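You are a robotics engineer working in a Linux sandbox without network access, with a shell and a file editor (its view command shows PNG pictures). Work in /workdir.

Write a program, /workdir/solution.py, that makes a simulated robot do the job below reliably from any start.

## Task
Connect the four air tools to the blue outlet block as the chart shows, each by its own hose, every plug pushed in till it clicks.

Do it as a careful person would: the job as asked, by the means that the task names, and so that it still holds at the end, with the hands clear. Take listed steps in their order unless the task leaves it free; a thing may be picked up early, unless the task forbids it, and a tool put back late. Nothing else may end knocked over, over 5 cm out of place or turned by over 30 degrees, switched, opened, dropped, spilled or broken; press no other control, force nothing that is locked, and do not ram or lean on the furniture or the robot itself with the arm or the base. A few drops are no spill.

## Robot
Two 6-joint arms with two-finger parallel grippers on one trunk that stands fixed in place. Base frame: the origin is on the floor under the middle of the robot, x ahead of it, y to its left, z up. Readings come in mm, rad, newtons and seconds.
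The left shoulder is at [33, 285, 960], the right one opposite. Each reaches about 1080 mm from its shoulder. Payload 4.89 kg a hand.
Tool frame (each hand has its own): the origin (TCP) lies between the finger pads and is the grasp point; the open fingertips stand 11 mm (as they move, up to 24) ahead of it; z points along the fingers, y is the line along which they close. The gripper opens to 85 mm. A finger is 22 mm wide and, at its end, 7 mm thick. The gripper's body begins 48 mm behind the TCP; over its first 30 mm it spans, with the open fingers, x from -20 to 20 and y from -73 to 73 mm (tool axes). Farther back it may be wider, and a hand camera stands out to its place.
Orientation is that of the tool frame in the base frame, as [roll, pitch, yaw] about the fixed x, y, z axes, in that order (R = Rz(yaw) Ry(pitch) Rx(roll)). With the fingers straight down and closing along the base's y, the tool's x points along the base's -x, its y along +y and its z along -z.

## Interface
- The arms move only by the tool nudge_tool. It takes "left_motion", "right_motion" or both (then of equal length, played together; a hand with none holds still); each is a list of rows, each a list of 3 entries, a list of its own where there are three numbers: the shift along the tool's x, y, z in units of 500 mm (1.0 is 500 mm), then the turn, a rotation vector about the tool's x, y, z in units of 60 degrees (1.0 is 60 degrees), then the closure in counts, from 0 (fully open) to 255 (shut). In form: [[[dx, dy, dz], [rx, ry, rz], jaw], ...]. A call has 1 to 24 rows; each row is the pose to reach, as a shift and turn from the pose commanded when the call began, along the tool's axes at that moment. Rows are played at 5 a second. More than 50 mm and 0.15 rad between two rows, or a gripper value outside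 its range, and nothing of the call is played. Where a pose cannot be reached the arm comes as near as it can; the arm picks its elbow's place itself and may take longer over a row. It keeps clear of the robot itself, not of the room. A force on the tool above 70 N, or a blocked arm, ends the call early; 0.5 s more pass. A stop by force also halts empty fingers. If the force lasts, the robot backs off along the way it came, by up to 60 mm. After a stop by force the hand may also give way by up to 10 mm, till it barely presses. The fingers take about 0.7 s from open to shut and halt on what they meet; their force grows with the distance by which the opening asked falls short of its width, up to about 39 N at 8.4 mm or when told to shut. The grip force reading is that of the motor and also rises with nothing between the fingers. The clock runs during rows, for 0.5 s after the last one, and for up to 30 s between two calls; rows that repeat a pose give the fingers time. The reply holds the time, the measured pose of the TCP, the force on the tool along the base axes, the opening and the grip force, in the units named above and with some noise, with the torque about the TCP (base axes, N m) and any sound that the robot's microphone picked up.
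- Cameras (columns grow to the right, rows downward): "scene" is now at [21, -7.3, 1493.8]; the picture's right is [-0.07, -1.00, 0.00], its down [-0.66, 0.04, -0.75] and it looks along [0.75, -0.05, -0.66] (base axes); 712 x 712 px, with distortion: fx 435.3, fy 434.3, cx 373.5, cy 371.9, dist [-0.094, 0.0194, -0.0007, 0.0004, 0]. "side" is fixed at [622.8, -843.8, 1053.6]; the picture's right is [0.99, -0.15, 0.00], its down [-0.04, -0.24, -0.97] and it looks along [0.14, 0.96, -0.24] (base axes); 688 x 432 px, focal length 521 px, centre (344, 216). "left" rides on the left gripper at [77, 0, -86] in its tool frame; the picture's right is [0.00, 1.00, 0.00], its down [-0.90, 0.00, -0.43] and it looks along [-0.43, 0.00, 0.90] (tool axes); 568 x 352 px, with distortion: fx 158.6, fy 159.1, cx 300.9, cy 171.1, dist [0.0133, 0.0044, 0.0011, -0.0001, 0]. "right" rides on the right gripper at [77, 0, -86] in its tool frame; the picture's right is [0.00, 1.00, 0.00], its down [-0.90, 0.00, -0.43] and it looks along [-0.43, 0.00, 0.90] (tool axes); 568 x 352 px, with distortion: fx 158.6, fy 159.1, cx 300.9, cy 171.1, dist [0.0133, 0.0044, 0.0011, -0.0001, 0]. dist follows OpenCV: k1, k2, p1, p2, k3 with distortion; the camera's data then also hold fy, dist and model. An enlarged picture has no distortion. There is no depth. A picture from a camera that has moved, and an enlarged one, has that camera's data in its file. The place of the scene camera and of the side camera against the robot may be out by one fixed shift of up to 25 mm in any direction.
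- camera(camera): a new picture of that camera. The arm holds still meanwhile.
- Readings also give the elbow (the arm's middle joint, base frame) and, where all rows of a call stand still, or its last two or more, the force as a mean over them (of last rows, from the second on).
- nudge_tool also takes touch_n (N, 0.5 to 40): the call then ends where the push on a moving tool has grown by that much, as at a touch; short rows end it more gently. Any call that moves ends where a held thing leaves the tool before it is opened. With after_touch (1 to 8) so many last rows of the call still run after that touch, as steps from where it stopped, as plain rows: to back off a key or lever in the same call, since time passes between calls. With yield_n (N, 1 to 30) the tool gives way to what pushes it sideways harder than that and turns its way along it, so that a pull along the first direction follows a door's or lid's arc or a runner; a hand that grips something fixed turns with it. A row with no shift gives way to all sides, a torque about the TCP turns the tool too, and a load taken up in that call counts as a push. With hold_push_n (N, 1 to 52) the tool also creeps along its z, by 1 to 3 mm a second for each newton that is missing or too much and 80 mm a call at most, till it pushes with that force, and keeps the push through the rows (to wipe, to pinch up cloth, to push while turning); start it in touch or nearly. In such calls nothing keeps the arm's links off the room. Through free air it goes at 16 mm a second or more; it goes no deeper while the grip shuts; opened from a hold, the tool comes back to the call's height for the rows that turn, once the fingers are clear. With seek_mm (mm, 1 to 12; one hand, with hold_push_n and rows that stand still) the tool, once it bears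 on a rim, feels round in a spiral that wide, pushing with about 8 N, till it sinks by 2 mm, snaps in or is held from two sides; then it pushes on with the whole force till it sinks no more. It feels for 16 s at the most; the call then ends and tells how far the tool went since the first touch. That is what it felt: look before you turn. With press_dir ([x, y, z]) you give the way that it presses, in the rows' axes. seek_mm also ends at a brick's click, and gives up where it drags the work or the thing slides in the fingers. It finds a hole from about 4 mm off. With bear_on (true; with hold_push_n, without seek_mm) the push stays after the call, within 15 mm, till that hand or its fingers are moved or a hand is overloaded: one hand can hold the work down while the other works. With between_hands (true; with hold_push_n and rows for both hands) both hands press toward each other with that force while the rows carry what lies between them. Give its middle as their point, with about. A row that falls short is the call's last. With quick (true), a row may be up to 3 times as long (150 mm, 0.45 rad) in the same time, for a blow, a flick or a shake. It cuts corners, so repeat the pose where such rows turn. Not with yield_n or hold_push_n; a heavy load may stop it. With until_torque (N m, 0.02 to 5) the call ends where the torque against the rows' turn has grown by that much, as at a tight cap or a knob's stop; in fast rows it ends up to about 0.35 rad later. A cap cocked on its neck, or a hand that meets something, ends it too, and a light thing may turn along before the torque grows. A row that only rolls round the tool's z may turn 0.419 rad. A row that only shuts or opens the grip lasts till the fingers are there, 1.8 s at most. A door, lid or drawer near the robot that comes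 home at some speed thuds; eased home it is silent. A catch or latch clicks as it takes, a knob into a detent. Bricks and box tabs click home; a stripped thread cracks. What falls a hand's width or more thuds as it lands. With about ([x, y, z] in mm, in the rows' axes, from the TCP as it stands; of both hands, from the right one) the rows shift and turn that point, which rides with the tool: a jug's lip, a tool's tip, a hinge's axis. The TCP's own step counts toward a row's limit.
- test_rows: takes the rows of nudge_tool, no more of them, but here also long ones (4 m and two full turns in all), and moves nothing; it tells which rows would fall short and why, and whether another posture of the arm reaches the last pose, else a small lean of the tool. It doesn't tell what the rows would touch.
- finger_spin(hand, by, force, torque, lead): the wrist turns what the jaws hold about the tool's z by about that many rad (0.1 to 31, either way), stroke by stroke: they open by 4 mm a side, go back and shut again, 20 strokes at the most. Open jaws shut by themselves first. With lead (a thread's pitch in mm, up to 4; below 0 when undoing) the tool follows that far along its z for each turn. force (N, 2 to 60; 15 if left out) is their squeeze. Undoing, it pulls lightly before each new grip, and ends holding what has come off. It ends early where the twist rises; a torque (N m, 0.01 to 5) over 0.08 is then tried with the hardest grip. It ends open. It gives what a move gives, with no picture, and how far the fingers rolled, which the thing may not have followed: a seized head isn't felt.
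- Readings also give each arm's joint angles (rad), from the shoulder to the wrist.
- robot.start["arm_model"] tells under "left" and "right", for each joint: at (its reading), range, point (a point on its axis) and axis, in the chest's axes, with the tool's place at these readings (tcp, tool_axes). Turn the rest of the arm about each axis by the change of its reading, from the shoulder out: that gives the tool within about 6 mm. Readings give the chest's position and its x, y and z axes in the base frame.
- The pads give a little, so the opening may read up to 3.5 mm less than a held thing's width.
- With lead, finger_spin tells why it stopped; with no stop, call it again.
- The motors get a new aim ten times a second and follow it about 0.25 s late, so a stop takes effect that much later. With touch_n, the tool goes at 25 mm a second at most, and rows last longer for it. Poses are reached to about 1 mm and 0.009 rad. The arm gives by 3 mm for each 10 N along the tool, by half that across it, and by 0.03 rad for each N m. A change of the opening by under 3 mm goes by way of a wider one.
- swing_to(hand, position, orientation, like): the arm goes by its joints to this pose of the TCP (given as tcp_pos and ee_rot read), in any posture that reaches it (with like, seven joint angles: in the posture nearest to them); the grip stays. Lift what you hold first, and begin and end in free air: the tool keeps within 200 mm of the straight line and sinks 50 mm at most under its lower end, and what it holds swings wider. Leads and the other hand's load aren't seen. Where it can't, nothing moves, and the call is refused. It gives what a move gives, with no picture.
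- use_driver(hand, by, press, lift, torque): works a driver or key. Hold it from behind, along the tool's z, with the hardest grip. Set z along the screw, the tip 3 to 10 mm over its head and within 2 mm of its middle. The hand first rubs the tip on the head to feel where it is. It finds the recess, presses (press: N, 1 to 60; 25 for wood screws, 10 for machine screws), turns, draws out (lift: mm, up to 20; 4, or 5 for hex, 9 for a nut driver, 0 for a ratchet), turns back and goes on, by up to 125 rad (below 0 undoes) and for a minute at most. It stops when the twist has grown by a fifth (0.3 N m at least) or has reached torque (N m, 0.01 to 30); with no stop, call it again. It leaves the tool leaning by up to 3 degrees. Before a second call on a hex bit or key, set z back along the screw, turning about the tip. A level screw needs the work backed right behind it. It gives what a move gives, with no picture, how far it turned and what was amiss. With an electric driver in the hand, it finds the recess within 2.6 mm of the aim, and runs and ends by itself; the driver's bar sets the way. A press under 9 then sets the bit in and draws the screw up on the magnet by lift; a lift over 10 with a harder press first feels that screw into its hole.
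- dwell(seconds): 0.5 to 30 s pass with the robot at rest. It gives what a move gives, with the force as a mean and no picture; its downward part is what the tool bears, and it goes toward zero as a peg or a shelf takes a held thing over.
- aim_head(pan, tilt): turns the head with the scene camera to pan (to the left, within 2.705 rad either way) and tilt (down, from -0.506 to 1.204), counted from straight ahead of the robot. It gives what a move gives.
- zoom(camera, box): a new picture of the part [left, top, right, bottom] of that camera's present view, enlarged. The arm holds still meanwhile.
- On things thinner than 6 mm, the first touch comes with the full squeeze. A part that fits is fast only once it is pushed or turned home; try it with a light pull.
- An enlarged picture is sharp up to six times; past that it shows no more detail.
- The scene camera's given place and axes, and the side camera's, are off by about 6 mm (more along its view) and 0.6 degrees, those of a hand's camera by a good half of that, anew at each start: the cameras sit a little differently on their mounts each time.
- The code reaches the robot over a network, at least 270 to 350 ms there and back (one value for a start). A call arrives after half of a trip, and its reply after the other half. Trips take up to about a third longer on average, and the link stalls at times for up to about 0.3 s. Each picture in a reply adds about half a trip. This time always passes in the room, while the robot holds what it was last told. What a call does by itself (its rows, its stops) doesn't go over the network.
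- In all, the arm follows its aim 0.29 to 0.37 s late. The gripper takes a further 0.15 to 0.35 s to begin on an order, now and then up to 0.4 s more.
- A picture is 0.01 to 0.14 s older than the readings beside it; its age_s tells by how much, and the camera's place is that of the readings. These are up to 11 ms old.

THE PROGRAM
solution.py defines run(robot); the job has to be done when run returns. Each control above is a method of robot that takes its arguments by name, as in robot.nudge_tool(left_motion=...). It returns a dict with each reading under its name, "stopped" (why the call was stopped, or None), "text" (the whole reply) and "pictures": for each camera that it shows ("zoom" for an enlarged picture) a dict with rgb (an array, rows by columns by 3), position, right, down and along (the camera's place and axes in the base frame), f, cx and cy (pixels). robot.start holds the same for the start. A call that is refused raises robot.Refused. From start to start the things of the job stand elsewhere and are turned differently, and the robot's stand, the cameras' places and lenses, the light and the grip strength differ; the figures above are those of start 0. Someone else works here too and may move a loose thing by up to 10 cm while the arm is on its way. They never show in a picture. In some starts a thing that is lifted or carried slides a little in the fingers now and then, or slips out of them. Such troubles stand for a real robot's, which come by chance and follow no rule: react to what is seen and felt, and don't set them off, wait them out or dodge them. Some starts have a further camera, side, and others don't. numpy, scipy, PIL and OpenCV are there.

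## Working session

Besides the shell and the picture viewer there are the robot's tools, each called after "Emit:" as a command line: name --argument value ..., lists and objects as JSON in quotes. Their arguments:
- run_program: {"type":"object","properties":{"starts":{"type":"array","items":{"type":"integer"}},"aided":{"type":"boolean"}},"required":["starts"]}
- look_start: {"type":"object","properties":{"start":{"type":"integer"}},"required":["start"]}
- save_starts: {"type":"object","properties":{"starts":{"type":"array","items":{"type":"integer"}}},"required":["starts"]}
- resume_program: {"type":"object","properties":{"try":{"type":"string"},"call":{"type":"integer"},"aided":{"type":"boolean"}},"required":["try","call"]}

Start 0 reads:
time_s: 0.0
left_tcp_pos: [527.7, 189.0, 1100.6]
left_ee_rot: [3.142, 0.0, 3.142]
left_force: [-0.6, 0.3, -0.5]
left_wrist_torque: [0.01, 0.01, -0.03]
left_finger_gap: 85.2
left_gripper_force: 0.0
left_joint angles: [0.199, 0.033, 0.0, 1.644, 1.679, 1.571, 0.199]
left_elbow: [71.7, 409.2, 1385.0]
right_tcp_pos: [575.6, -344.5, 1111.4]
right_ee_rot: [-3.141, 0.0, -3.142]
right_force: [0.0, -0.4, 0.4]
right_wrist_torque: [-0.02, 0.01, 0.0]
right_finger_gap: 85.2
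right_gripper_force: 0.2
right_joint angles: [-0.115, 0.03, 0.0, 1.621, 1.651, 1.571, -0.113]
right_elbow: [74.0, -416.8, 1387.0]
chest position: [0.0, 0.0, 959.9]
chest axes: [[1.0, -0.0002, 0.0], [0.0002, 1.0, 0.0], [0.0, 0.0, 1.0]]
head pan, tilt: [-0.068, 0.723]
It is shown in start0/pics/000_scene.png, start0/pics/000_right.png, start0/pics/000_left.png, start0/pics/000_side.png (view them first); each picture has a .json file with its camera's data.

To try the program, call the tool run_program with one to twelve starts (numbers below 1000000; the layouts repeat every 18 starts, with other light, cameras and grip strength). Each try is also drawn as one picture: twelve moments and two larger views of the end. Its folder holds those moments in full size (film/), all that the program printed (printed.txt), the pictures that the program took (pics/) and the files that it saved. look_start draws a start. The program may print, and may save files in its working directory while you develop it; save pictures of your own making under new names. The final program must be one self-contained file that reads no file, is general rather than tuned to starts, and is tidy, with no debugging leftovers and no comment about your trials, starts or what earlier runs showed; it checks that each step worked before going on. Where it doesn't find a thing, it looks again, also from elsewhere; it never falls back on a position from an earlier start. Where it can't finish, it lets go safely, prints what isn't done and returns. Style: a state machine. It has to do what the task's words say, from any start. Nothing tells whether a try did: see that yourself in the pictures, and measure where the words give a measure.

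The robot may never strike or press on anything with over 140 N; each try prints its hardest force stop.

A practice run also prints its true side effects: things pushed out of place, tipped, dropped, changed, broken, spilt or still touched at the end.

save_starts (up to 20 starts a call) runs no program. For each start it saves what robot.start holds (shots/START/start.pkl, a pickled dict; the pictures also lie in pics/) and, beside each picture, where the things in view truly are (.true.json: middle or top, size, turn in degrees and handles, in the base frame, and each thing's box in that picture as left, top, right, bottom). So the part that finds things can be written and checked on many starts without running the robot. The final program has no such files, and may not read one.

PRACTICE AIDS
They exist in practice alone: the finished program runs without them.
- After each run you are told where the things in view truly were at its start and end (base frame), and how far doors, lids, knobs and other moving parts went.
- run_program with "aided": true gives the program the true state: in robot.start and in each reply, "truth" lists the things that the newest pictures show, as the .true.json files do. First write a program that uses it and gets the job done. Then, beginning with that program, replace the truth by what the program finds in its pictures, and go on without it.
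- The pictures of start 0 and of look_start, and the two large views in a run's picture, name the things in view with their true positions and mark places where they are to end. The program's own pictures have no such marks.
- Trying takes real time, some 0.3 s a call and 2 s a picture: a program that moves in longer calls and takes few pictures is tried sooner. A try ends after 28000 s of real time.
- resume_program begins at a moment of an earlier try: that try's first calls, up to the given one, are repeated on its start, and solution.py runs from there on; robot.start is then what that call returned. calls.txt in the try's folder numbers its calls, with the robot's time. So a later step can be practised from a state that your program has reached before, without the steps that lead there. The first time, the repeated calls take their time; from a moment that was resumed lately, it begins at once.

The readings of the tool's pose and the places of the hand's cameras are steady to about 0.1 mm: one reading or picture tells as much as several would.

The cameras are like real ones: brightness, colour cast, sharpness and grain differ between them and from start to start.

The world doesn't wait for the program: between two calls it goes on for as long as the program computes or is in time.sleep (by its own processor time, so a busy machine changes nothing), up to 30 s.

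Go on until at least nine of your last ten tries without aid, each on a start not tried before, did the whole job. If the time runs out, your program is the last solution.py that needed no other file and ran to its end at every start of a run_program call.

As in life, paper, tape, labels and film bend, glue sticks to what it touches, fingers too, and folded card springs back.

```bash
cd /workdir; ls -laR . | head -50; nproc; free -g; python3 -c "import cv2, numpy, scipy; print(cv2.__version__, numpy.__version__, scipy.__version__)"; cat start0/pics/*.json
```

```text
.:
total 16
drwxr-xr-x  4 agent agent 4096 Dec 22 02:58 .
drwxr-xr-x 22 root  root  4096 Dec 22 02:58 ..
drwxr-xr-x  2 agent agent 4096 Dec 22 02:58 pics
drwxr-xr-x  3 agent agent 4096 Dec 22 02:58 start0

./pics:
total 8
drwxr-xr-x 2 agent agent 4096 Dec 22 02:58 .
drwxr-xr-x 4 agent agent 4096 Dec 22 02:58 ..

./start0:
total 12
drwxr-xr-x 3 agent agent 4096 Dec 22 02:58 .
drwxr-xr-x 4 agent agent 4096 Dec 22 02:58 ..
drwxr-xr-x 2 agent agent 4096 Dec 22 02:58 pics

./start0/pics:
total 1468
drwxr-xr-x 2 agent agent   4096 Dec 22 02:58 .
drwxr-xr-x 3 agent agent   4096 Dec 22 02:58 ..
-rw-r--r-- 1 agent agent    272 Jan  1  1970 000_left.json
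-rw-r--r-- 1 agent agent 257414 Jan  1  1970 000_left.png
-rw-r--r-- 1 agent agent    274 Jan  1  1970 000_right.json
-rw-r--r-- 1 agent agent 249992 Jan  1  1970 000_right.png
-rw-r--r-- 1 agent agent    272 Jan  1  1970 000_scene.json
-rw-r--r-- 1 agent agent 580784 Jan  1  1970 000_scene.png
-rw-r--r-- 1 agent agent    197 Jan  1  1970 000_side.json
-rw-r--r-- 1 agent agent 381807 Jan  1  1970 000_side.png
2
               total        used        free      shared  buff/cache   available
Mem:               3           0           3           0           0           3
Swap:              0           0           0
4.12.0 2.3.5 1.16.1
{"position": [451.4, 189.6, 1186.5], "right": [0.0016, 1.0, -0.0003], "down": [0.9022, -0.0013, 0.4313], "along": [0.4313, -0.0009, -0.9022], "f": 158.6, "cx": 300.9, "cy": 171.1, "fy": 159.1, "dist": [0.0133, 0.0044, 0.0011, -0.0001, 0], "model": "radial", "age_s": 0.03}{"position": [498.1, -344.1, 1196.6], "right": [0.0015, 1.0, -0.0005], "down": [0.9023, -0.0012, 0.4312], "along": [0.4312, -0.0011, -0.9023], "f": 158.6, "cx": 300.9, "cy": 171.1, "fy": 159.1, "dist": [0.0133, 0.0044, 0.0011, -0.0001, 0], "model": "radial", "age_s": 0.025}{"position": [21.0, -7.3, 1493.8], "right": [-0.0681, -0.9977, 0.0], "down": [-0.6596, 0.045, -0.7502], "along": [0.7485, -0.0511, -0.6612], "f": 435.3, "cx": 373.5, "cy": 371.9, "fy": 434.3, "dist": [-0.094, 0.0194, -0.0007, 0.0004, 0], "model": "radial", "age_s": 0.036}{"position": [622.8, -843.8, 1053.6], "right": [0.9889, -0.1484, 0.0], "down": [-0.0354, -0.2358, -0.9712], "along": [0.1441, 0.9604, -0.2384], "f": 521.4, "cx": 344.0, "cy": 216.0, "age_s": 0.053}
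```

View /workdir/start0/pics/000_scene.png

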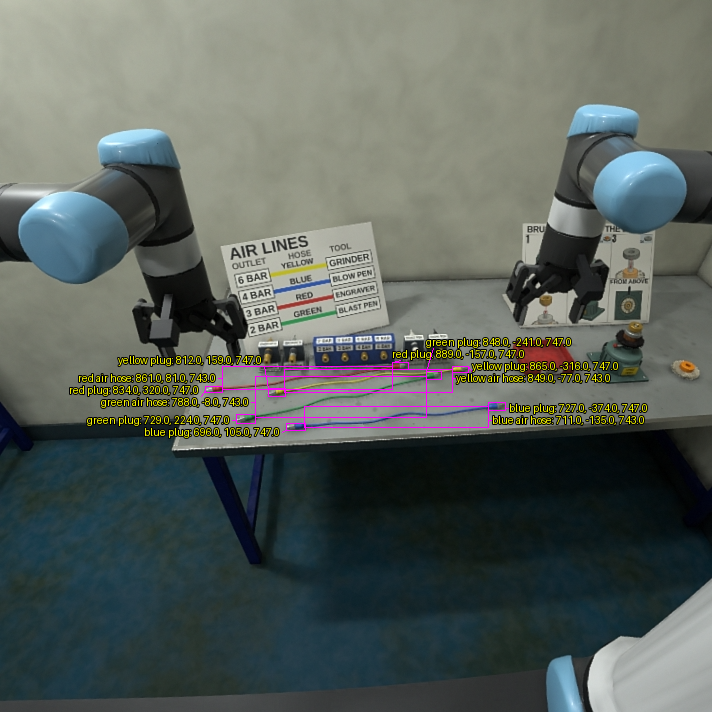

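View /workdir/start0/pics/000_right.png

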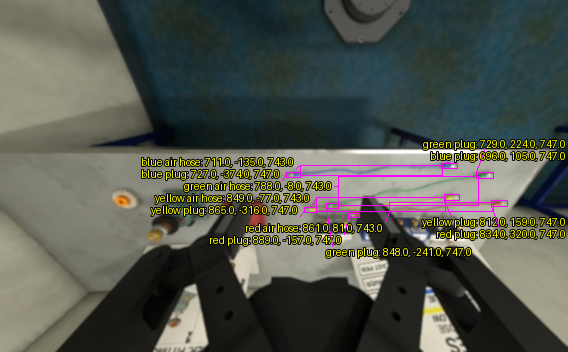

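View /workdir/start0/pics/000_left.png

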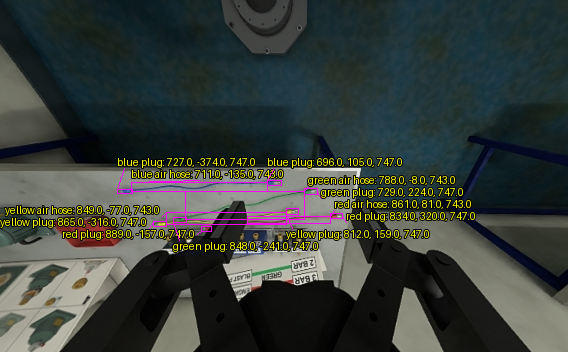

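View /workdir/start0/pics/000_side.png

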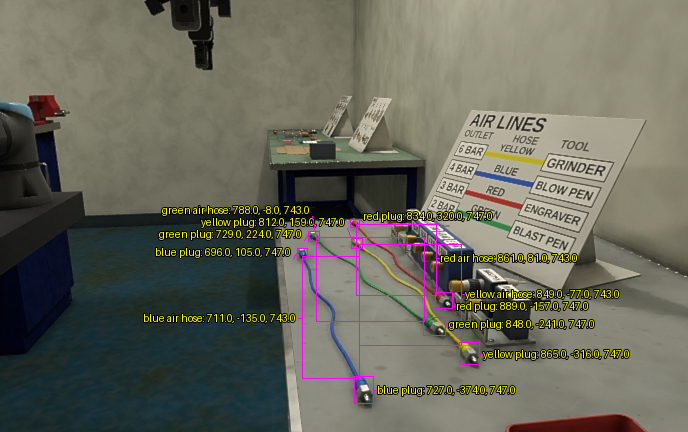

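Emit:
save_starts --starts '[0,1,2,3,4,5,6,7,8,9,10,11,12,13,14,15,16,17]'

```text
shots/0: start.pkl, pics/000_scene.true.json, pics/000_right.true.json, pics/000_left.true.json, pics/000_side.true.json
shots/1: start.pkl, pics/000_scene.true.json, pics/000_right.true.json, pics/000_left.true.json, pics/000_side.true.json
shots/2: start.pkl, pics/000_scene.true.json, pics/000_right.true.json, pics/000_left.true.json, pics/000_side.true.json
shots/3: start.pkl, pics/000_scene.true.json, pics/000_right.true.json, pics/000_left.true.json, pics/000_side.true.json
shots/4: start.pkl, pics/000_scene.true.json, pics/000_right.true.json, pics/000_left.true.json, pics/000_side.true.json
shots/5: start.pkl, pics/000_scene.true.json, pics/000_right.true.json, pics/000_left.true.json, pics/000_side.true.json
shots/6: start.pkl, pics/000_scene.true.json, pics/000_right.true.json, pics/000_left.true.json, pics/000_side.true.json
shots/7: start.pkl, pics/000_scene.true.json, pics/000_right.true.json, pics/000_left.true.json, pics/000_side.true.json
shots/8: start.pkl, pics/000_scene.true.json, pics/000_right.true.json, pics/000_left.true.json, pics/000_side.true.json
shots/9: start.pkl, pics/000_scene.true.json, pics/000_right.true.json, pics/000_left.true.json, pics/000_side.true.json
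shots/10: start.pkl, pics/000_scene.true.json, pics/000_right.true.json, pics/000_left.true.json, pics/000_side.true.json
shots/11: start.pkl, pics/000_scene.true.json, pics/000_right.true.json, pics/000_left.true.json, pics/000_side.true.json
shots/12: start.pkl, pics/000_scene.true.json, pics/000_right.true.json, pics/000_left.true.json, pics/000_side.true.json
shots/13: start.pkl, pics/000_scene.true.json, pics/000_right.true.json, pics/000_left.true.json, pics/000_side.true.json
shots/14: start.pkl, pics/000_scene.true.json, pics/000_right.true.json, pics/000_left.true.json, pics/000_side.true.json
shots/15: start.pkl, pics/000_scene.true.json, pics/000_right.true.json, pics/000_left.true.json, pics/000_side.true.json
shots/16: start.pkl, pics/000_scene.true.json, pics/000_right.true.json, pics/000_left.true.json, pics/000_side.true.json
shots/17: start.pkl, pics/000_scene.true.json, pics/000_right.true.json, pics/000_left.true.json, pics/000_side.true.json
```

```bash
cd /workdir; ls -R shots/0; cat shots/0/pics/000_scene.true.json; echo; python3 -c "
import pickle
d=pickle.load(open('shots/0/start.pkl','rb'))
for k,v in d.items():
    if k=='pictures':
        for c,p in v.items():
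            print(c,{a:(b.shape if a=='rgb' else b) for a,b in p.items()})
    else: print(k,repr(v))
"; pip list 2>/dev/null; fc-list | head -30; which gcc tesseract
```

```text
shots/0:
pics
start.pkl

shots/0/pics:
000_left.json
000_left.png
000_left.true.json
000_right.json
000_right.png
000_right.true.json
000_scene.json
000_scene.png
000_scene.true.json
000_side.json
000_side.png
000_side.true.json
{"time_s": 0.0, "things": [{"name": "yellow air hose", "centre": [849.0, -77.0, 743.0], "corners": [[865.0, -296.0, 747.0], [816.0, 140.0, 747.0], [816.0, 140.0, 747.0], [865.0, -296.0, 747.0]], "top_z": 747.0, "box": [284, 369, 452, 392]}, {"name": "yellow plug", "centre": [812.0, 159.0, 747.0], "size": [14.0, 16.0, 44.0], "yaw": 72.0, "tilt": 90, "foot_top_z": [740.0, 754.0], "box": [268, 388, 285, 396]}, {"name": "yellow plug", "centre": [865.0, -316.0, 747.0], "size": [14.0, 16.0, 44.0], "yaw": 56.0, "tilt": 90, "foot_top_z": [740.0, 754.0], "box": [452, 366, 468, 372]}, {"name": "blue air hose", "centre": [711.0, -135.0, 743.0], "corners": [[725.0, -354.0, 747.0], [698.0, 85.0, 747.0], [698.0, 85.0, 747.0], [725.0, -354.0, 747.0]], "top_z": 747.0, "box": [304, 406, 488, 427]}, {"name": "blue plug", "centre": [696.0, 105.0, 747.0], "size": [14.0, 16.0, 44.0], "yaw": 33.0, "tilt": 90, "foot_top_z": [740.0, 754.0], "box": [286, 423, 305, 430]}, {"name": "blue plug", "centre": [727.0, -374.0, 747.0], "size": [14.0, 16.0, 44.0], "yaw": 107.0, "tilt": 90, "foot_top_z": [740.0, 754.0], "box": [488, 402, 505, 410]}, {"name": "red air hose", "centre": [861.0, 81.0, 743.0], "corners": [[886.0, -137.0, 747.0], [836.0, 300.0, 747.0], [836.0, 300.0, 747.0], [886.0, -137.0, 747.0]], "top_z": 747.0, "box": [222, 366, 392, 389]}, {"name": "red plug", "centre": [834.0, 320.0, 747.0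], "size": [14.0, 16.0, 44.0], "yaw": 107.0, "tilt": 90, "foot_top_z": [740.0, 754.0], "box": [205, 386, 222, 392]}, {"name": "red plug", "centre": [889.0, -157.0, 747.0], "size": [14.0, 16.0, 44.0], "yaw": 114.0, "tilt": 90, "foot_top_z": [740.0, 754.0], "box": [392, 362, 408, 369]}, {"name": "green air hose", "centre": [788.0, -8.0, 743.0], "corners": [[843.0, -222.0, 747.0], [734.0, 205.0, 747.0], [734.0, 205.0, 747.0], [843.0, -222.0, 747.0]], "top_z": 747.0, "box": [255, 376, 426, 417]}, {"name": "green plug", "centre": [729.0, 224.0, 747.0], "size": [14.0, 16.0, 44.0], "yaw": 159.0, "tilt": 90, "foot_top_z": [740.0, 754.0], "box": [236, 414, 255, 423]}, {"name": "green plug", "centre": [848.0, -241.0, 747.0], "size": [14.0, 16.0, 44.0], "yaw": 143.0, "tilt": 90, "foot_top_z": [740.0, 754.0], "box": [426, 371, 441, 379]}]}
stopped None
text 'time_s: 0.0\nleft_tcp_pos: [527.7, 189.0, 1100.6]\nleft_ee_rot: [3.142, 0.0, 3.142]\nleft_force: [-0.6, 0.3, -0.5]\nleft_wrist_torque: [0.01, 0.01, -0.03]\nleft_finger_gap: 85.2\nleft_gripper_force: 0.0\nleft_joint angles: [0.199, 0.033, 0.0, 1.644, 1.679, 1.571, 0.199]\nleft_elbow: [71.7, 409.2, 1385.0]\nright_tcp_pos: [575.6, -344.5, 1111.4]\nright_ee_rot: [-3.141, 0.0, -3.142]\nright_force: [0.0, -0.4, 0.4]\nright_wrist_torque: [-0.02, 0.01, 0.0]\nright_finger_gap: 85.2\nright_gripper_force: 0.2\nright_joint angles: [-0.115, 0.03, 0.0, 1.621, 1.651, 1.571, -0.113]\nright_elbow: [74.0, -416.8, 1387.0]\nchest position: [0.0, 0.0, 959.9]\nchest axes: [[1.0, -0.0002, 0.0], [0.0002, 1.0, 0.0], [0.0, 0.0, 1.0]]\nhead pan, tilt: [-0.068, 0.723]'
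time_s 0.0
left_tcp_pos [527.7, 189.0, 1100.6]
left_ee_rot [3.142, 0.0, 3.142]
left_force [-0.6, 0.3, -0.5]
left_wrist_torque [0.01, 0.01, -0.03]
left_finger_gap 85.2
left_gripper_force 0.0
left_joint angles [0.199, 0.033, 0.0, 1.644, 1.679, 1.571, 0.199]
left_elbow [71.7, 409.2, 1385.0]
right_tcp_pos [575.6, -344.5, 1111.4]
right_ee_rot [-3.141, 0.0, -3.142]
right_force [0.0, -0.4, 0.4]
right_wrist_torque [-0.02, 0.01, 0.0]
right_finger_gap 85.2
right_gripper_force 0.2
right_joint angles [-0.115, 0.03, 0.0, 1.621, 1.651, 1.571, -0.113]
right_elbow [74.0, -416.8, 1387.0]
chest position [0.0, 0.0, 959.9]
chest axes [[1.0, -0.0002, 0.0], [0.0002, 1.0, 0.0], [0.0, 0.0, 1.0]]
head pan, tilt [-0.068, 0.723]
scene {'position': array([  21. ,   -7.3, 1493.8]), 'right': array([-0.0681, -0.9977,  0.    ]), 'down': array([-0.6596,  0.045 , -0.7502]), 'along': array([ 0.7485, -0.0511, -0.6612]), 'f': 435.3, 'cx': 373.5, 'cy': 371.9, 'fy': 434.3, 'dist': array([-0.094 ,  0.0194, -0.0007,  0.0004,  0.    ]), 'model': 'radial', 'age_s': 0.036, 'rgb': (712, 712, 3)}
right {'position': array([ 498.1, -344.1, 1196.6]), 'right': array([ 1.5e-03,  1.0e+00, -5.0e-04]), 'down': array([ 0.9023, -0.0012,  0.4312]), 'along': array([ 0.4312, -0.0011, -0.9023]), 'f': 158.6, 'cx': 300.9, 'cy': 171.1, 'fy': 159.1, 'dist': array([ 0.0133,  0.0044,  0.0011, -0.0001,  0.    ]), 'model': 'radial', 'age_s': 0.025, 'rgb': (352, 568, 3)}
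left {'position': array([ 451.4,  189.6, 1186.5]), 'right': array([ 1.6e-03,  1.0e+00, -3.0e-04]), 'down': array([ 0.9022, -0.0013,  0.4313]), 'along': array([ 4.313e-01, -9.000e-04, -9.022e-01]), 'f': 158.6, 'cx': 300.9, 'cy': 171.1, 'fy': 159.1, 'dist': array([ 0.0133,  0.0044,  0.0011, -0.0001,  0.    ]), 'model': 'radial', 'age_s': 0.03, 'rgb': (352, 568, 3)}
side {'position': array([ 622.8, -843.8, 1053.6]), 'right': array([ 0.9889, -0.1484,  0.    ]), 'down': array([-0.0354, -0.2358, -0.9712]), 'along': array([ 0.1441,  0.9604, -0.2384]), 'f': 521.4, 'cx': 344.0, 'cy': 216.0, 'age_s': 0.053, 'rgb': (432, 688, 3)}
arm_model {'left': {'at': [0.19862, 0.03368, 0.0, 1.64462, 1.67831, 1.57062, 0.19844], 'range': [[-2.96706, 2.96706], [-1.65806, 1.95477], [0.0, 0.0], [0.03491, 2.86234], [-1.15192, 4.76475], [-2.96706, 2.96706], [-3.05433, 3.05433]], 'point': [[60.0, 420.0, 0.0], [32.8, 284.7, 0.0], [32.8, 284.7, 0.0], [72.6, 410.3, 424.8], [454.7, 333.4, 382.7], [429.6, 208.9, 382.7], [527.7, 189.2, 282.7]], 'axis': [[0.0, 0.0, -1.0], [0.1973, 0.9803, 0.0], [0.0, 0.0, 0.0], [0.1973, 0.9803, 0.0], [-0.1973, -0.9803, 0.0], [0.9803, -0.1973, 0.0], [0.0, 0.0001, 1.0]], 'slides': [False, False, False, False, False, False, False], 'tcp': [527.7, 189.2, 140.7], 'tool_axes': [[-1.0, 0.0002, 0.0], [0.0002, 1.0, -0.0001], [0.0, -0.0001, -1.0]]}, 'right': {'at': [-0.11449, 0.03037, 0.0, 1.62054, 1.65091, 1.57097, -0.11414], 'range': [[-2.96706, 2.96706], [-1.65806, 1.95477], [0.0, 0.0], [0.03491, 2.86234], [-1.15192, 4.76475], [-2.96706, 2.96706], [-3.05433, 3.05433]], 'point': [[60.0, -420.0, 0.0], [75.8, -282.9, 0.0], [75.8, -282.9, 0.0], [73.6, -414.5, 424.8], [461.8, -459.1, 393.4], [476.3, -333.0, 393.4], [575.6, -344.4, 293.4]], 'axis': [[0.0, 0.0, 1.0], [0.1142, 0.9935, 0.0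], [0.0, 0.0, 0.0], [0.1142, 0.9935, 0.0], [-0.1142, -0.9935, 0.0], [-0.9935, 0.1142, 0.0], [0.0, -0.0001, -1.0]], 'slides': [False, False, False, False, False, False, False], 'tcp': [575.6, -344.4, 151.4], 'tool_axes': [[-1.0, 0.0003, 0.0], [0.0003, 1.0, -0.0001], [0.0, -0.0001, -1.0]]}}bash: fc-list: command not found
which: no gcc in (/usr/local/sbin:/usr/local/bin:/usr/sbin:/usr/bin:/sbin:/bin)
which: no tesseract in (/usr/local/sbin:/usr/local/bin:/usr/sbin:/usr/bin:/sbin:/bin)
```

View /workdir/dev/m0.png

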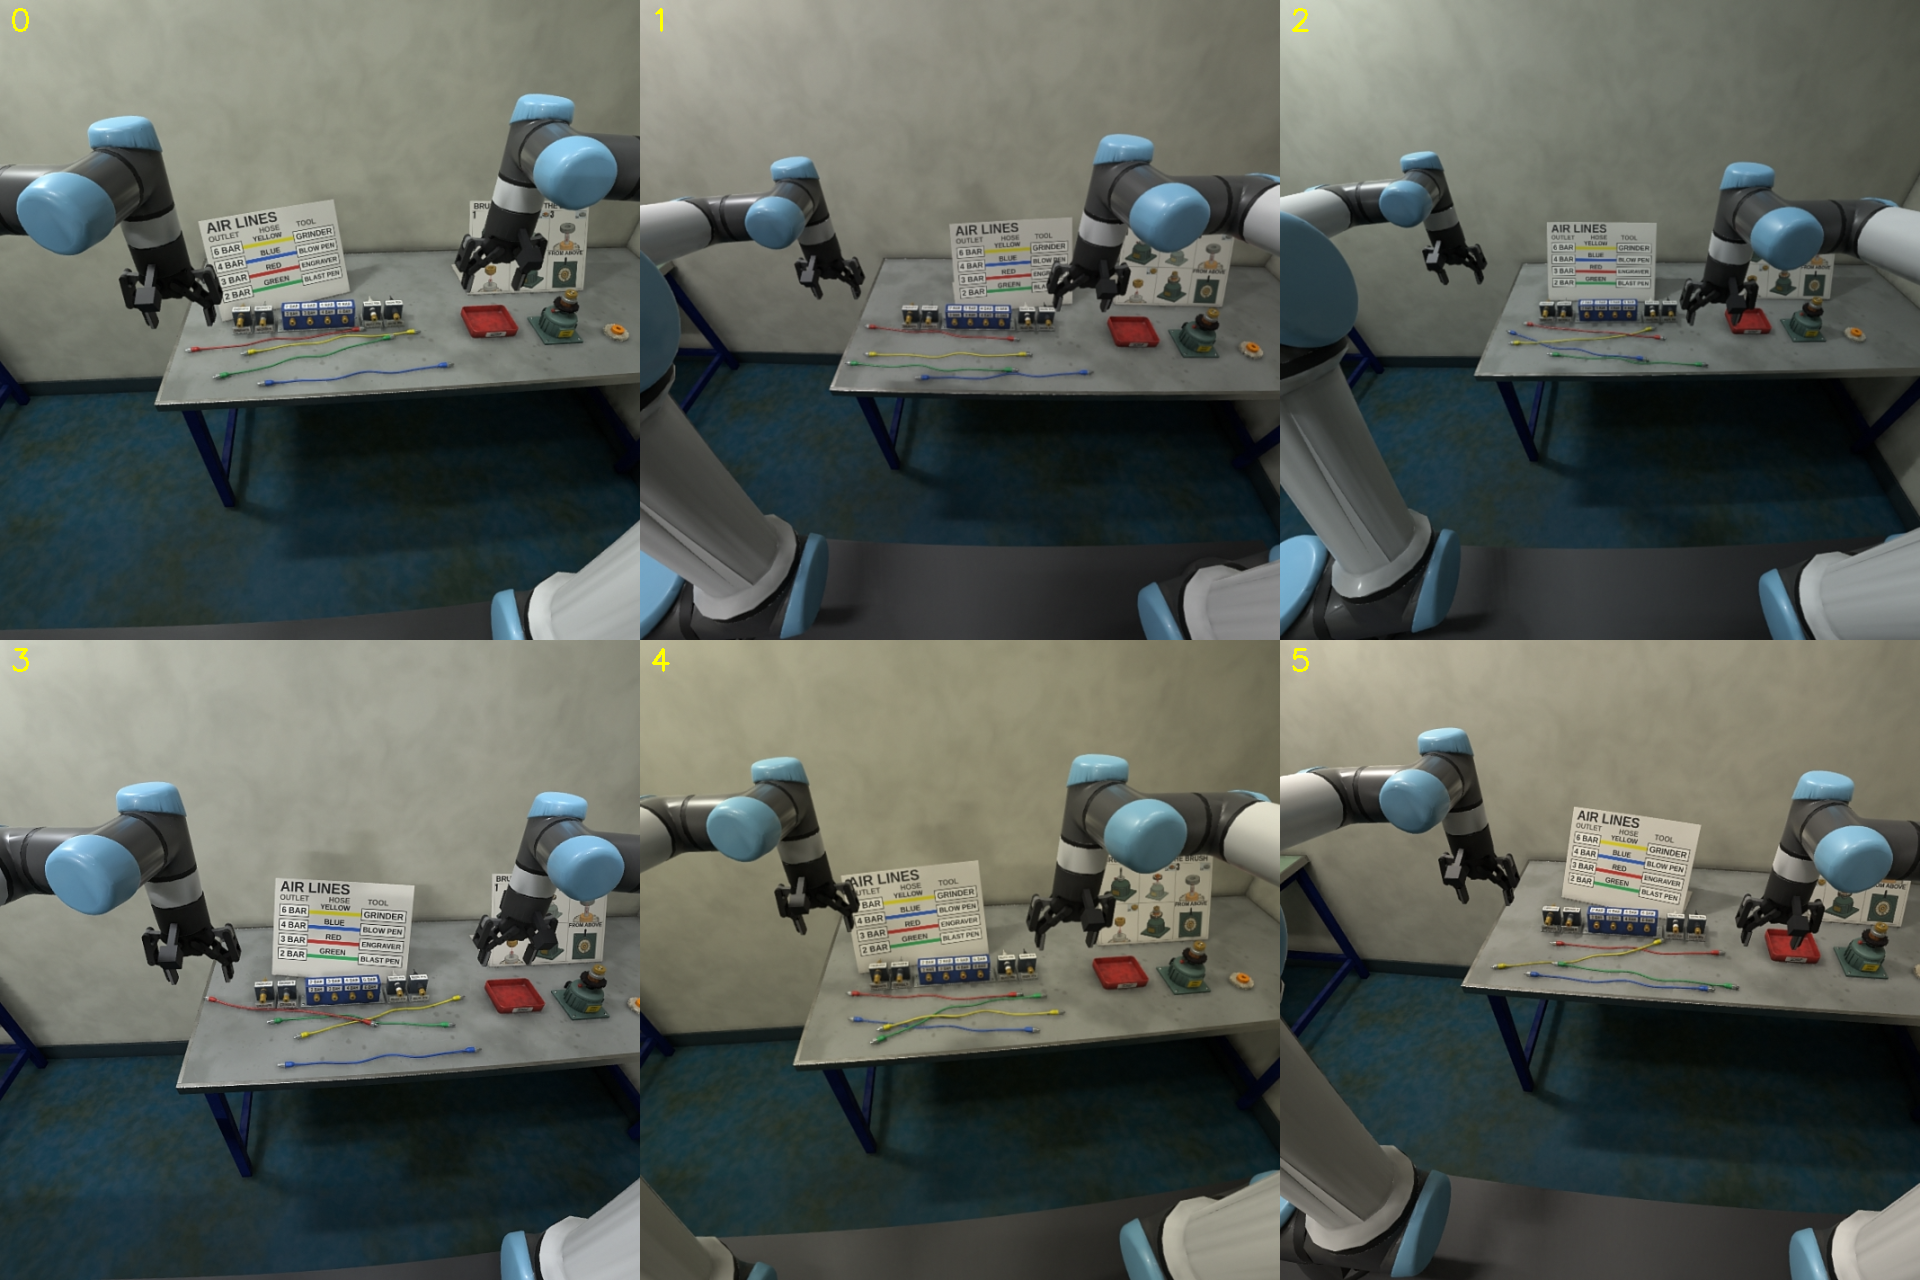

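View /workdir/dev/m1.png

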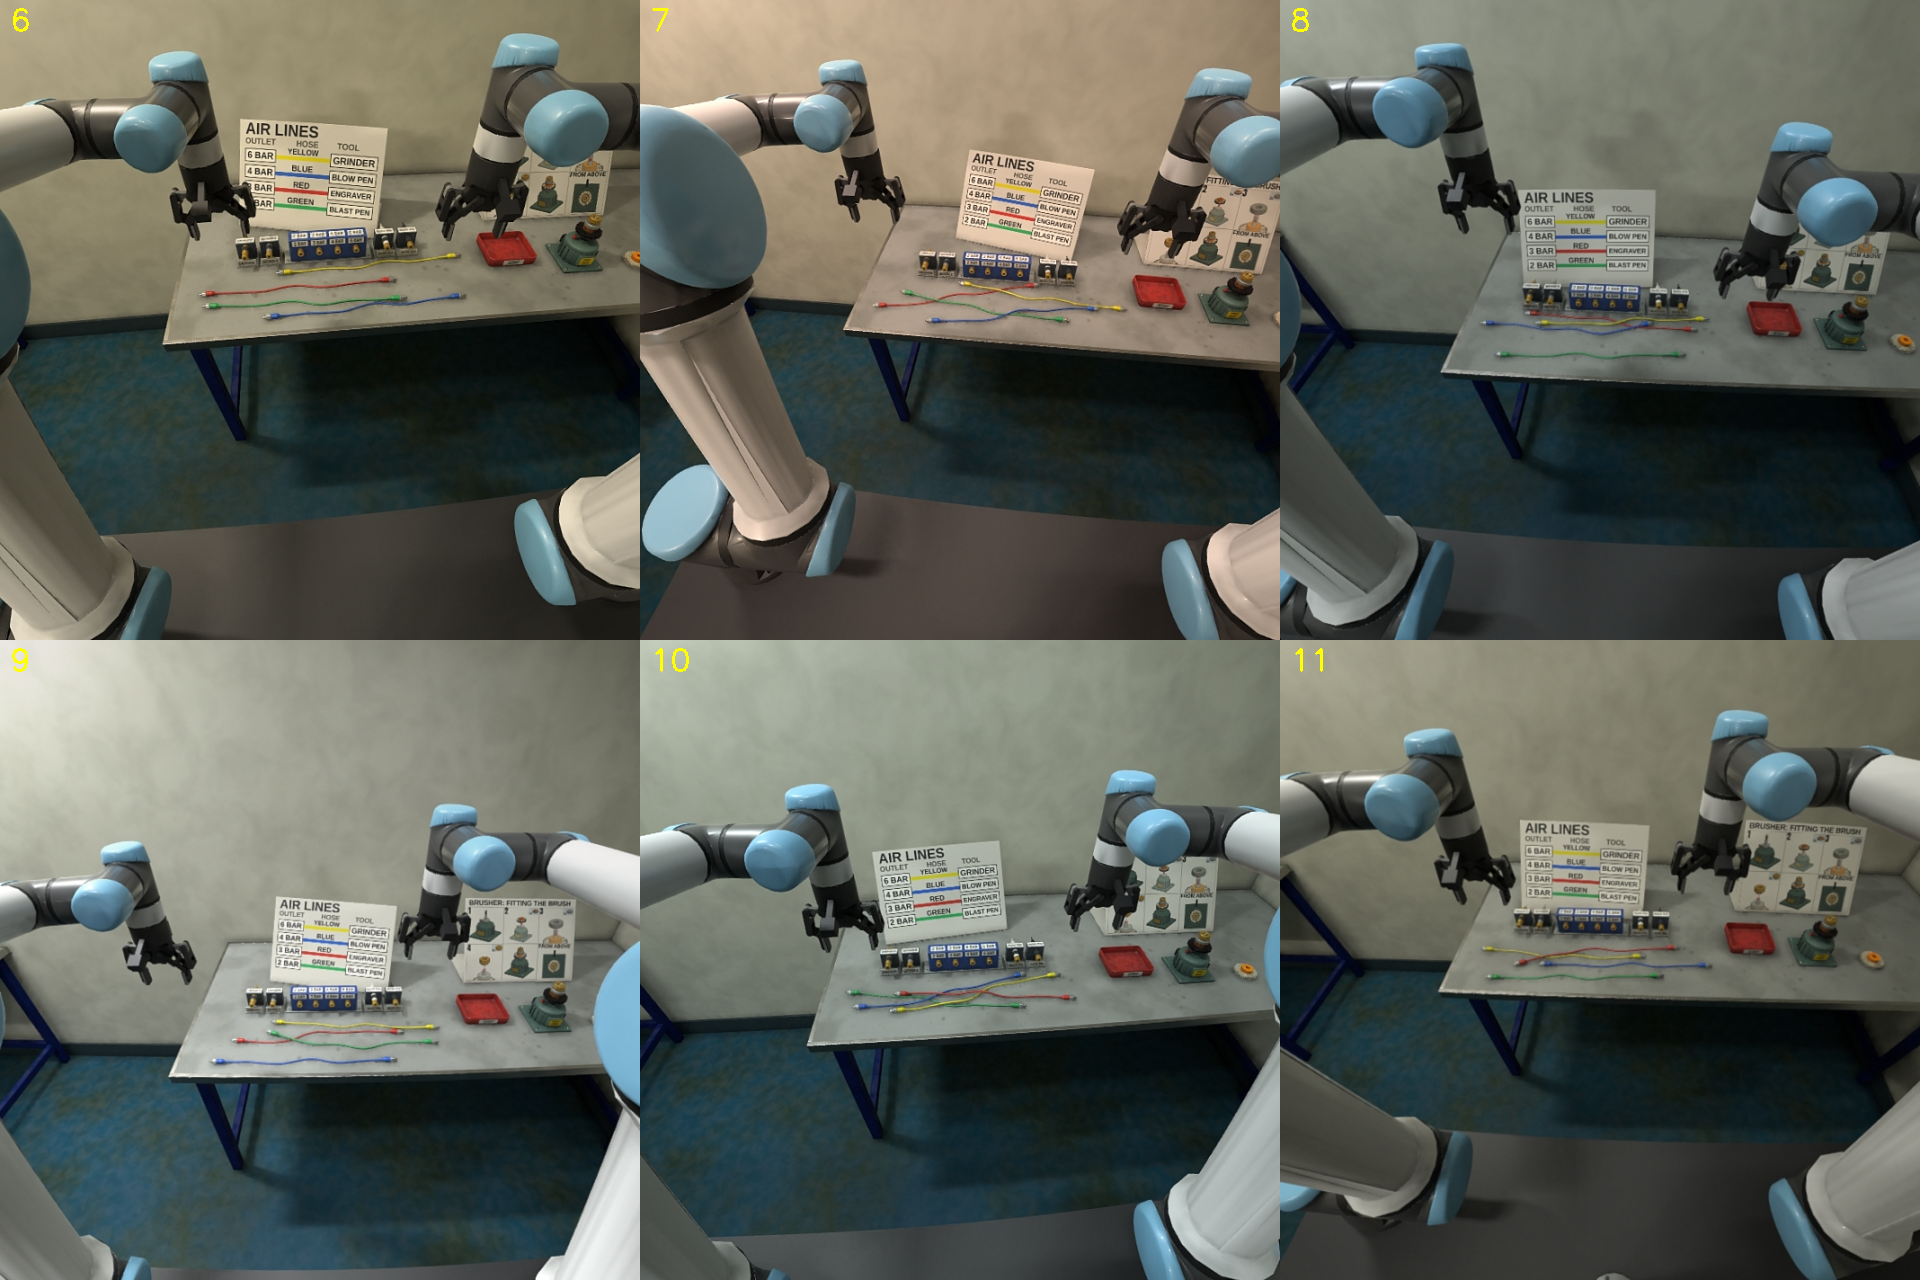

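View /workdir/dev/m2.png

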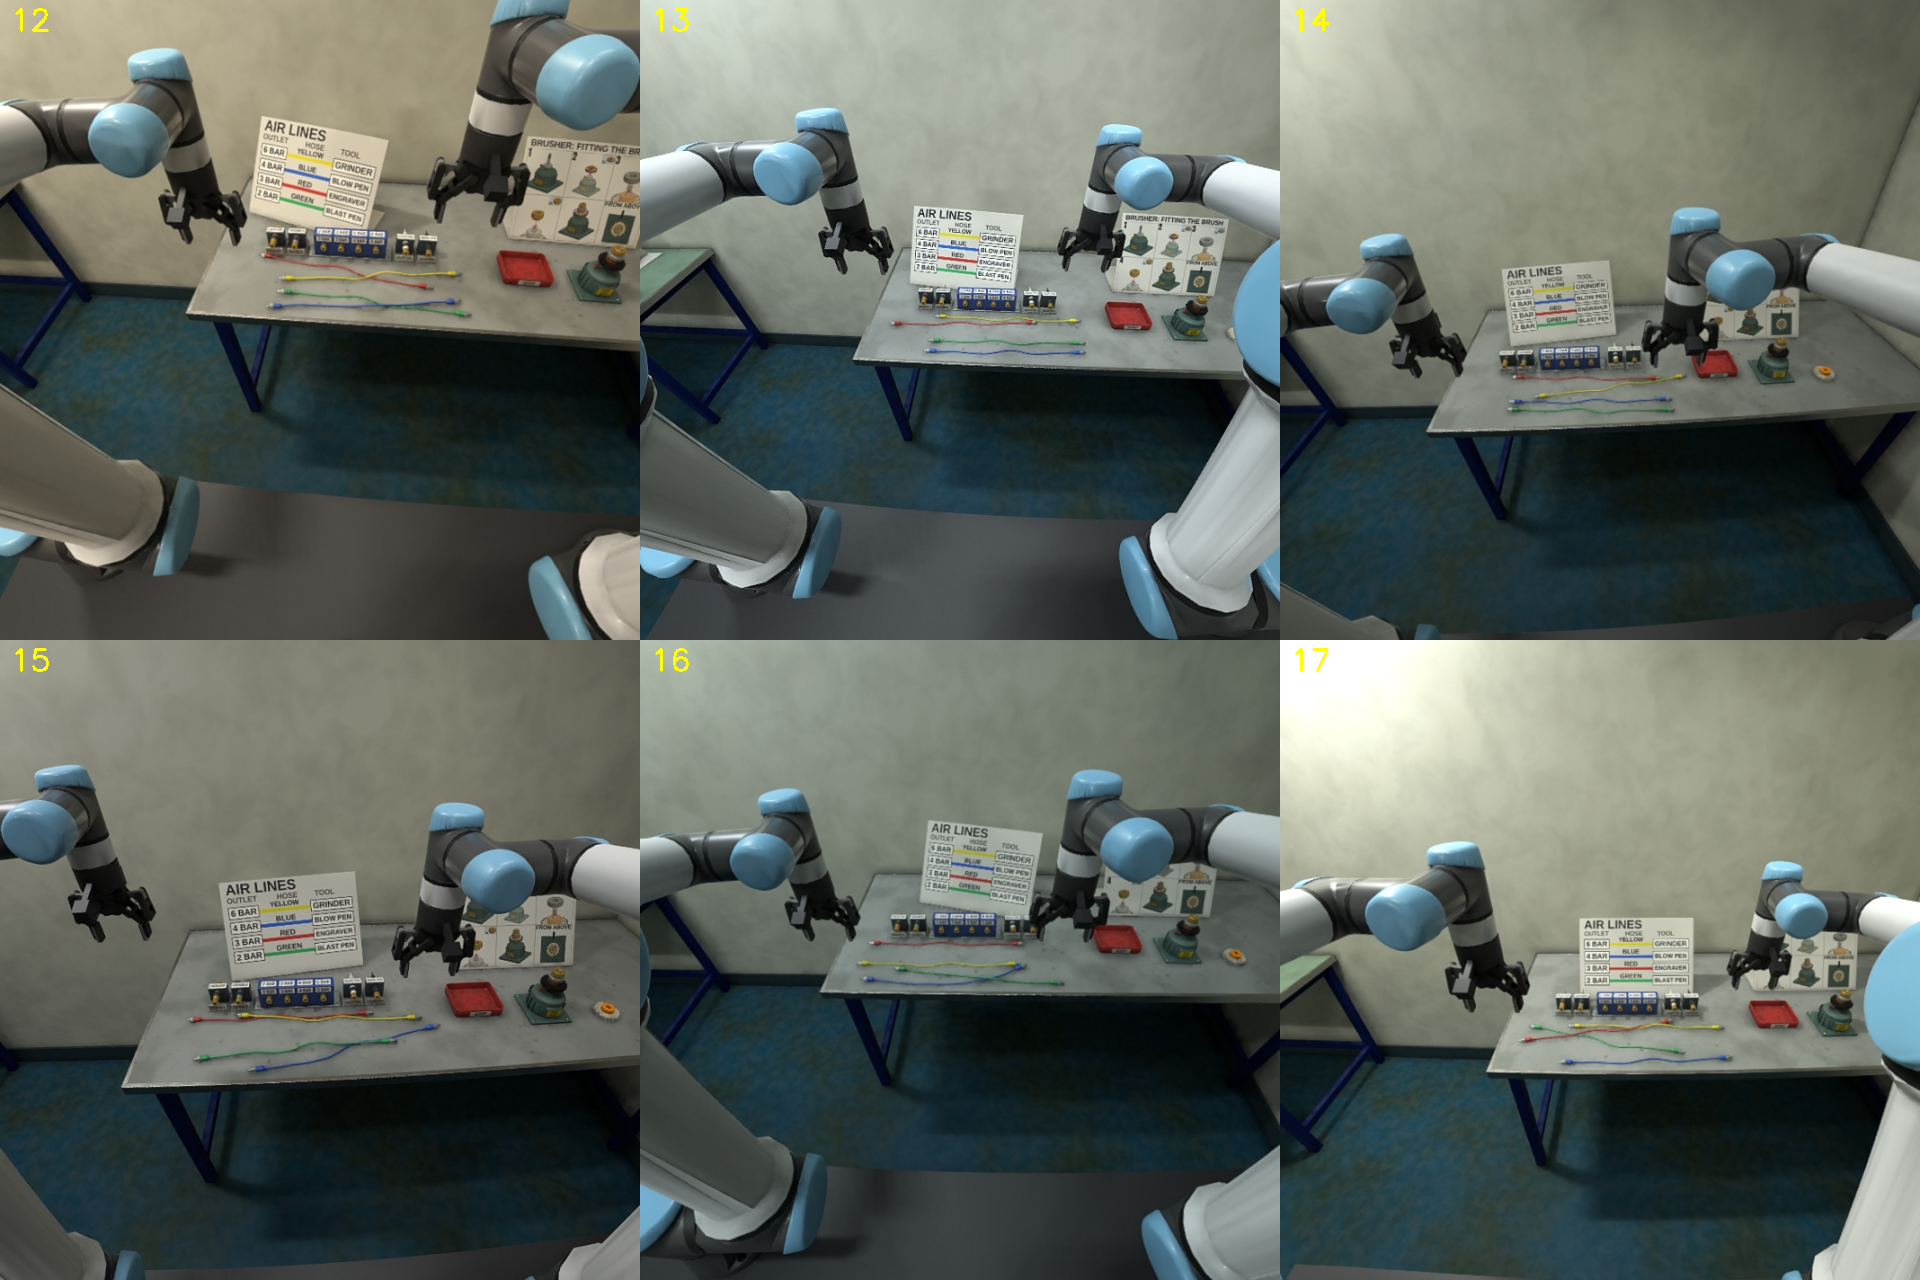

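```bash
cd /workdir; cat > solution.py <<'E'
import numpy as np
def run(robot):
    for box in ([240,310,360,430],[300,300,420,420],[370,300,490,420],[200,200,420,420]):
        r=robot.zoom(camera='scene',box=box)
        print({k:(v if k!='rgb' else v.shape) for k,v in r['pictures']['zoom'].items()})
    print(r['text'])
    for box in ([380,200,560,360],[340,190,470,280],[400,280,530,370],[330,360,410,410]):
        r=robot.zoom(camera='side',box=box)
        print({k:(v if k!='rgb' else v.shape) for k,v in r['pictures']['zoom'].items()})
    print(robot.start['truth'])
    print(dir(robot))
E
python3 - <<'E'
import json
for s in range(18):
    t=json.load(open(f'/workdir/shots/{s}/pics/000_scene.true.json'))['things']
    print(s,' '.join(f"{x['name'][0]}{[int(v) for v in x['centre']]}" for x in t if 'plug' in x['name']), set(x['name'] for x in t if 'plug' not in x['name'] and 'hose' not in x['name']))
E
```

```text
0 y[812, 159, 747] y[865, -316, 747] b[696, 105, 747] b[727, -374, 747] r[834, 320, 747] r[889, -157, 747] g[729, 224, 747] g[848, -241, 747] set()
1 y[680, 342, 747] y[690, -137, 747] b[595, 168, 747] b[622, -310, 747] r[803, 373, 747] r[755, -104, 747] g[642, 389, 747] g[628, -90, 747] set()
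2 y[786, 330, 747] y[856, -142, 747] b[842, 354, 747] b[711, -104, 747] r[888, 303, 747] r[810, -171, 747] g[733, 188, 747] g[683, -289, 747] set()
3 y[687, 30, 747] y[801, -435, 747] b[596, 68, 747] b[607, -411, 747] r[846, 302, 747] r[718, -159, 748] g[745, 104, 747] g[697, -369, 747] {'scrap tray'}
4 y[643, 159, 748] y[653, -316, 747] b[682, 241, 747] b[599, -232, 747] r[784, 263, 747] r[735, -214, 747] g[604, 172, 747] g[722, -283, 747] set()
5 y[726, 395, 747] y[877, -57, 748] b[705, 294, 747] b[697, -186, 747] r[840, 250, 747] r[845, -228, 747] g[753, 226, 747] g[712, -252, 747] set()
6 y[809, 84, 747] y[830, -395, 747] b[653, 118, 747] b[676, -361, 747] r[750, 287, 747] r[752, -193, 747] g[705, 273, 747] g[683, -206, 747] set()
7 y[818, 155, 747] y[758, -319, 747] b[653, 227, 747] b[751, -240, 747] r[698, 398, 747] r[834, -60, 747] g[761, 331, 747] g[696, -144, 747] set()
8 y[738, 240, 747] y[782, -236, 747] b[728, 402, 747] b[752, -70, 748] r[776, 281, 747] r[737, -195, 747] g[613, 327, 747] g[641, -152, 747] {'scrap tray'}
9 y[800, 156, 747] y[768, -322, 747] b[645, 306, 747] b[647, -174, 747] r[724, 263, 747] r[753, -210, 747] g[754, 166, 748] g[709, -304, 747] set()
10 y[698, 152, 747] y[804, -310, 747] b[719, 259, 747] b[813, -207, 747] r[761, 147, 747] r[706, -330, 747] g[777, 288, 747] g[688, -181, 747] {'scrap tray'}
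11 y[718, 431, 747] y[703, -47, 747] b[661, 235, 747] b[673, -244, 747] r[660, 312, 747] r[744, -155, 747] g[604, 382, 747] g[627, -97, 747] set()
12 y[743, 231, 747] y[804, -244, 747] b[636, 245, 747] b[696, -230, 747] r[834, 310, 747] r[744, -159, 747] g[691, 225, 747] g[653, -251, 747] set()
13 y[809, 173, 747] y[810, -307, 747] b[643, 183, 747] b[661, -296, 747] r[764, 327, 747] r[793, -151, 747] g[690, 177, 747] g[703, -302, 747] set()
14 y[775, 202, 747] y[842, -272, 747] b[755, 279, 747] b[740, -200, 747] r[869, 295, 747] r[839, -183, 747] g[722, 280, 747] g[697, -199, 747] set()
15 y[771, 213, 748] y[735, -265, 747] b[585, 156, 747] b[698, -308, 747] r[762, 346, 747] r[762, -133, 747] g[624, 298, 747] g[655, -181, 747] {'scrap tray'}
16 y[766, 378, 747] y[770, -101, 747] b[697, 344, 747] b[757, -120, 747] r[865, 361, 747] r[867, -119, 747] g[743, 254, 747] g[692, -222, 747] set()
17 y[842, 137, 747] y[833, -343, 747] b[685, 146, 747] b[700, -333, 747] r[774, 290, 747] r[865, -180, 747] g[837, 271, 747] g[727, -195, 747] {'scrap tray'}
```

Emit:
run_program --starts '[0]' --aided true

```text
start 0: the program ran to its end; ended at 5 s after 8 calls; force stops 0; side effects: none; picture: runs/002_start0/film.png
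truly, at the start (base frame, mm): yellow air hose middle [849.0, -77.0, 743.0]; yellow plug middle [812.0, 159.0, 747.0], turned 72.0 degrees; yellow plug middle [865.0, -316.0, 747.0], turned 56.0 degrees; blue air hose middle [711.0, -135.0, 743.0]; blue plug middle [696.0, 105.0, 747.0], turned 33.0 degrees; blue plug middle [727.0, -374.0, 747.0], turned 107.0 degrees; red air hose middle [861.0, 81.0, 743.0]; red plug middle [834.0, 320.0, 747.0], turned 107.0 degrees; red plug middle [889.0, -157.0, 747.0], turned 114.0 degrees; green air hose middle [788.0, -8.0, 743.0]; green plug middle [729.0, 224.0, 747.0], turned 159.0 degrees; green plug middle [848.0, -241.0, 747.0], turned 143.0 degrees
truly, at the end (base frame, mm): yellow air hose middle [849.0, -77.0, 743.0]; yellow plug middle [812.0, 159.0, 747.0], turned 72.0 degrees; yellow plug middle [865.0, -316.0, 747.0], turned 56.0 degrees; blue air hose middle [711.0, -135.0, 743.0]; blue plug middle [696.0, 105.0, 747.0], turned 33.0 degrees; blue plug middle [727.0, -374.0, 747.0], turned 107.0 degrees; red air hose middle [861.0, 81.0, 743.0]; red plug middle [834.0, 320.0, 747.0], turned 107.0 degrees; red plug middle [889.0, -157.0, 747.0], turned 114.0 degrees; green air hose middle [788.0, -8.0, 743.0]; green plug middle [729.0, 224.0, 747.0], turned 159.0 degrees; green plug middle [848.0, -241.0, 747.0], turned 143.0 degrees
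.1484,  0.    ]), 'down': array([-0.0354, -0.2358, -0.9712]), 'along': array([ 0.1441,  0.9604, -0.2384]), 'f': 4483.7, 'cx': 120.4, 'cy': -1237.4, 'age_s': 0.038, 'rgb': (432, 688, 3)}
[{'name': 'yellow air hose', 'centre': [849.0, -77.0, 743.0], 'corners': [[865.0, -296.0, 747.0], [816.0, 140.0, 747.0], [816.0, 140.0, 747.0], [865.0, -296.0, 747.0]], 'top_z': 747.0}, {'name': 'yellow plug', 'centre': [812.0, 159.0, 747.0], 'size': [14.0, 16.0, 44.0], 'yaw': 72.0, 'tilt': 90, 'foot_top_z': [740.0, 754.0]}, {'name': 'yellow plug', 'centre': [865.0, -316.0, 747.0], 'size': [14.0, 16.0, 44.0], 'yaw': 56.0, 'tilt': 90, 'foot_top_z': [740.0, 754.0]}, {'name': 'blue air hose', 'centre': [711.0, -135.0, 743.0], 'corners': [[725.0, -354.0, 747.0], [698.0, 85.0, 747.0], [698.0, 85.0, 747.0], [725.0, -354.0, 747.0]], 'top_z': 747.0}, {'name': 'blue plug', 'centre': [696.0, 105.0, 747.0], 'size': [14.0, 16.0, 44.0], 'yaw': 33.0, 'tilt': 90, 'foot_top_z': [740.0, 754.0]}, {'name': 'blue plug', 'centre': [727.0, -374.0, 747.0], 'size': [14.0, 16.0, 44.0], 'yaw': 107.0, 'tilt': 90, 'foot_top_z': [740.0, 754.0]}, {'name': 'red air hose', 'centre': [861.0, 81.0, 743.0], 'corners': [[886.0, -137.0, 747.0], [836.0, 300.0, 747.0], [836.0, 300.0, 747.0], [886.0, -137.0, 747.0]], 'top_z': 747.0}, {'name': 'red plug', 'centre': [834.0, 320.0, 747.0], 'size': [14.0, 16.0, 44.0], 'yaw': 107.0, 'tilt': 90, 'foot_top_z': [740.0, 754.0]}, {'name': 'red plug', 'centre': [889.0, -157.0, 747.0], 'size': [14.0, 16.0, 44.0], 'yaw': 114.0, 'tilt': 90, 'foot_top_z': [740.0, 754.0]}, {'name': 'green air hose', 'centre': [788.0, -8.0, 743.0], 'corners': [[843.0, -222.0, 747.0], [734.0, 205.0, 747.0], [734.0, 205.0, 747.0], [843.0, -222.0, 747.0]], 'top_z': 747.0}, {'name': 'green plug', 'centre': [729.0,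 224.0, 747.0], 'size': [14.0, 16.0, 44.0], 'yaw': 159.0, 'tilt': 90, 'foot_top_z': [740.0, 754.0]}, {'name': 'green plug', 'centre': [848.0, -241.0, 747.0], 'size': [14.0, 16.0, 44.0], 'yaw': 143.0, 'tilt': 90, 'foot_top_z': [740.0, 754.0]}]
['Refused', '__class__', '__delattr__', '__dict__', '__dir__', '__doc__', '__eq__', '__firstlineno__', '__format__', '__ge__', '__getattr__', '__getattribute__', '__getstate__', '__gt__', '__hash__', '__init__', '__init_subclass__', '__le__', '__lt__', '__module__', '__ne__', '__new__', '__reduce__', '__reduce_ex__', '__repr__', '__setattr__', '__sizeof__', '__static_attributes__', '__str__', '__subclasshook__', '__weakref__', '_answer', '_n', 'start']
```

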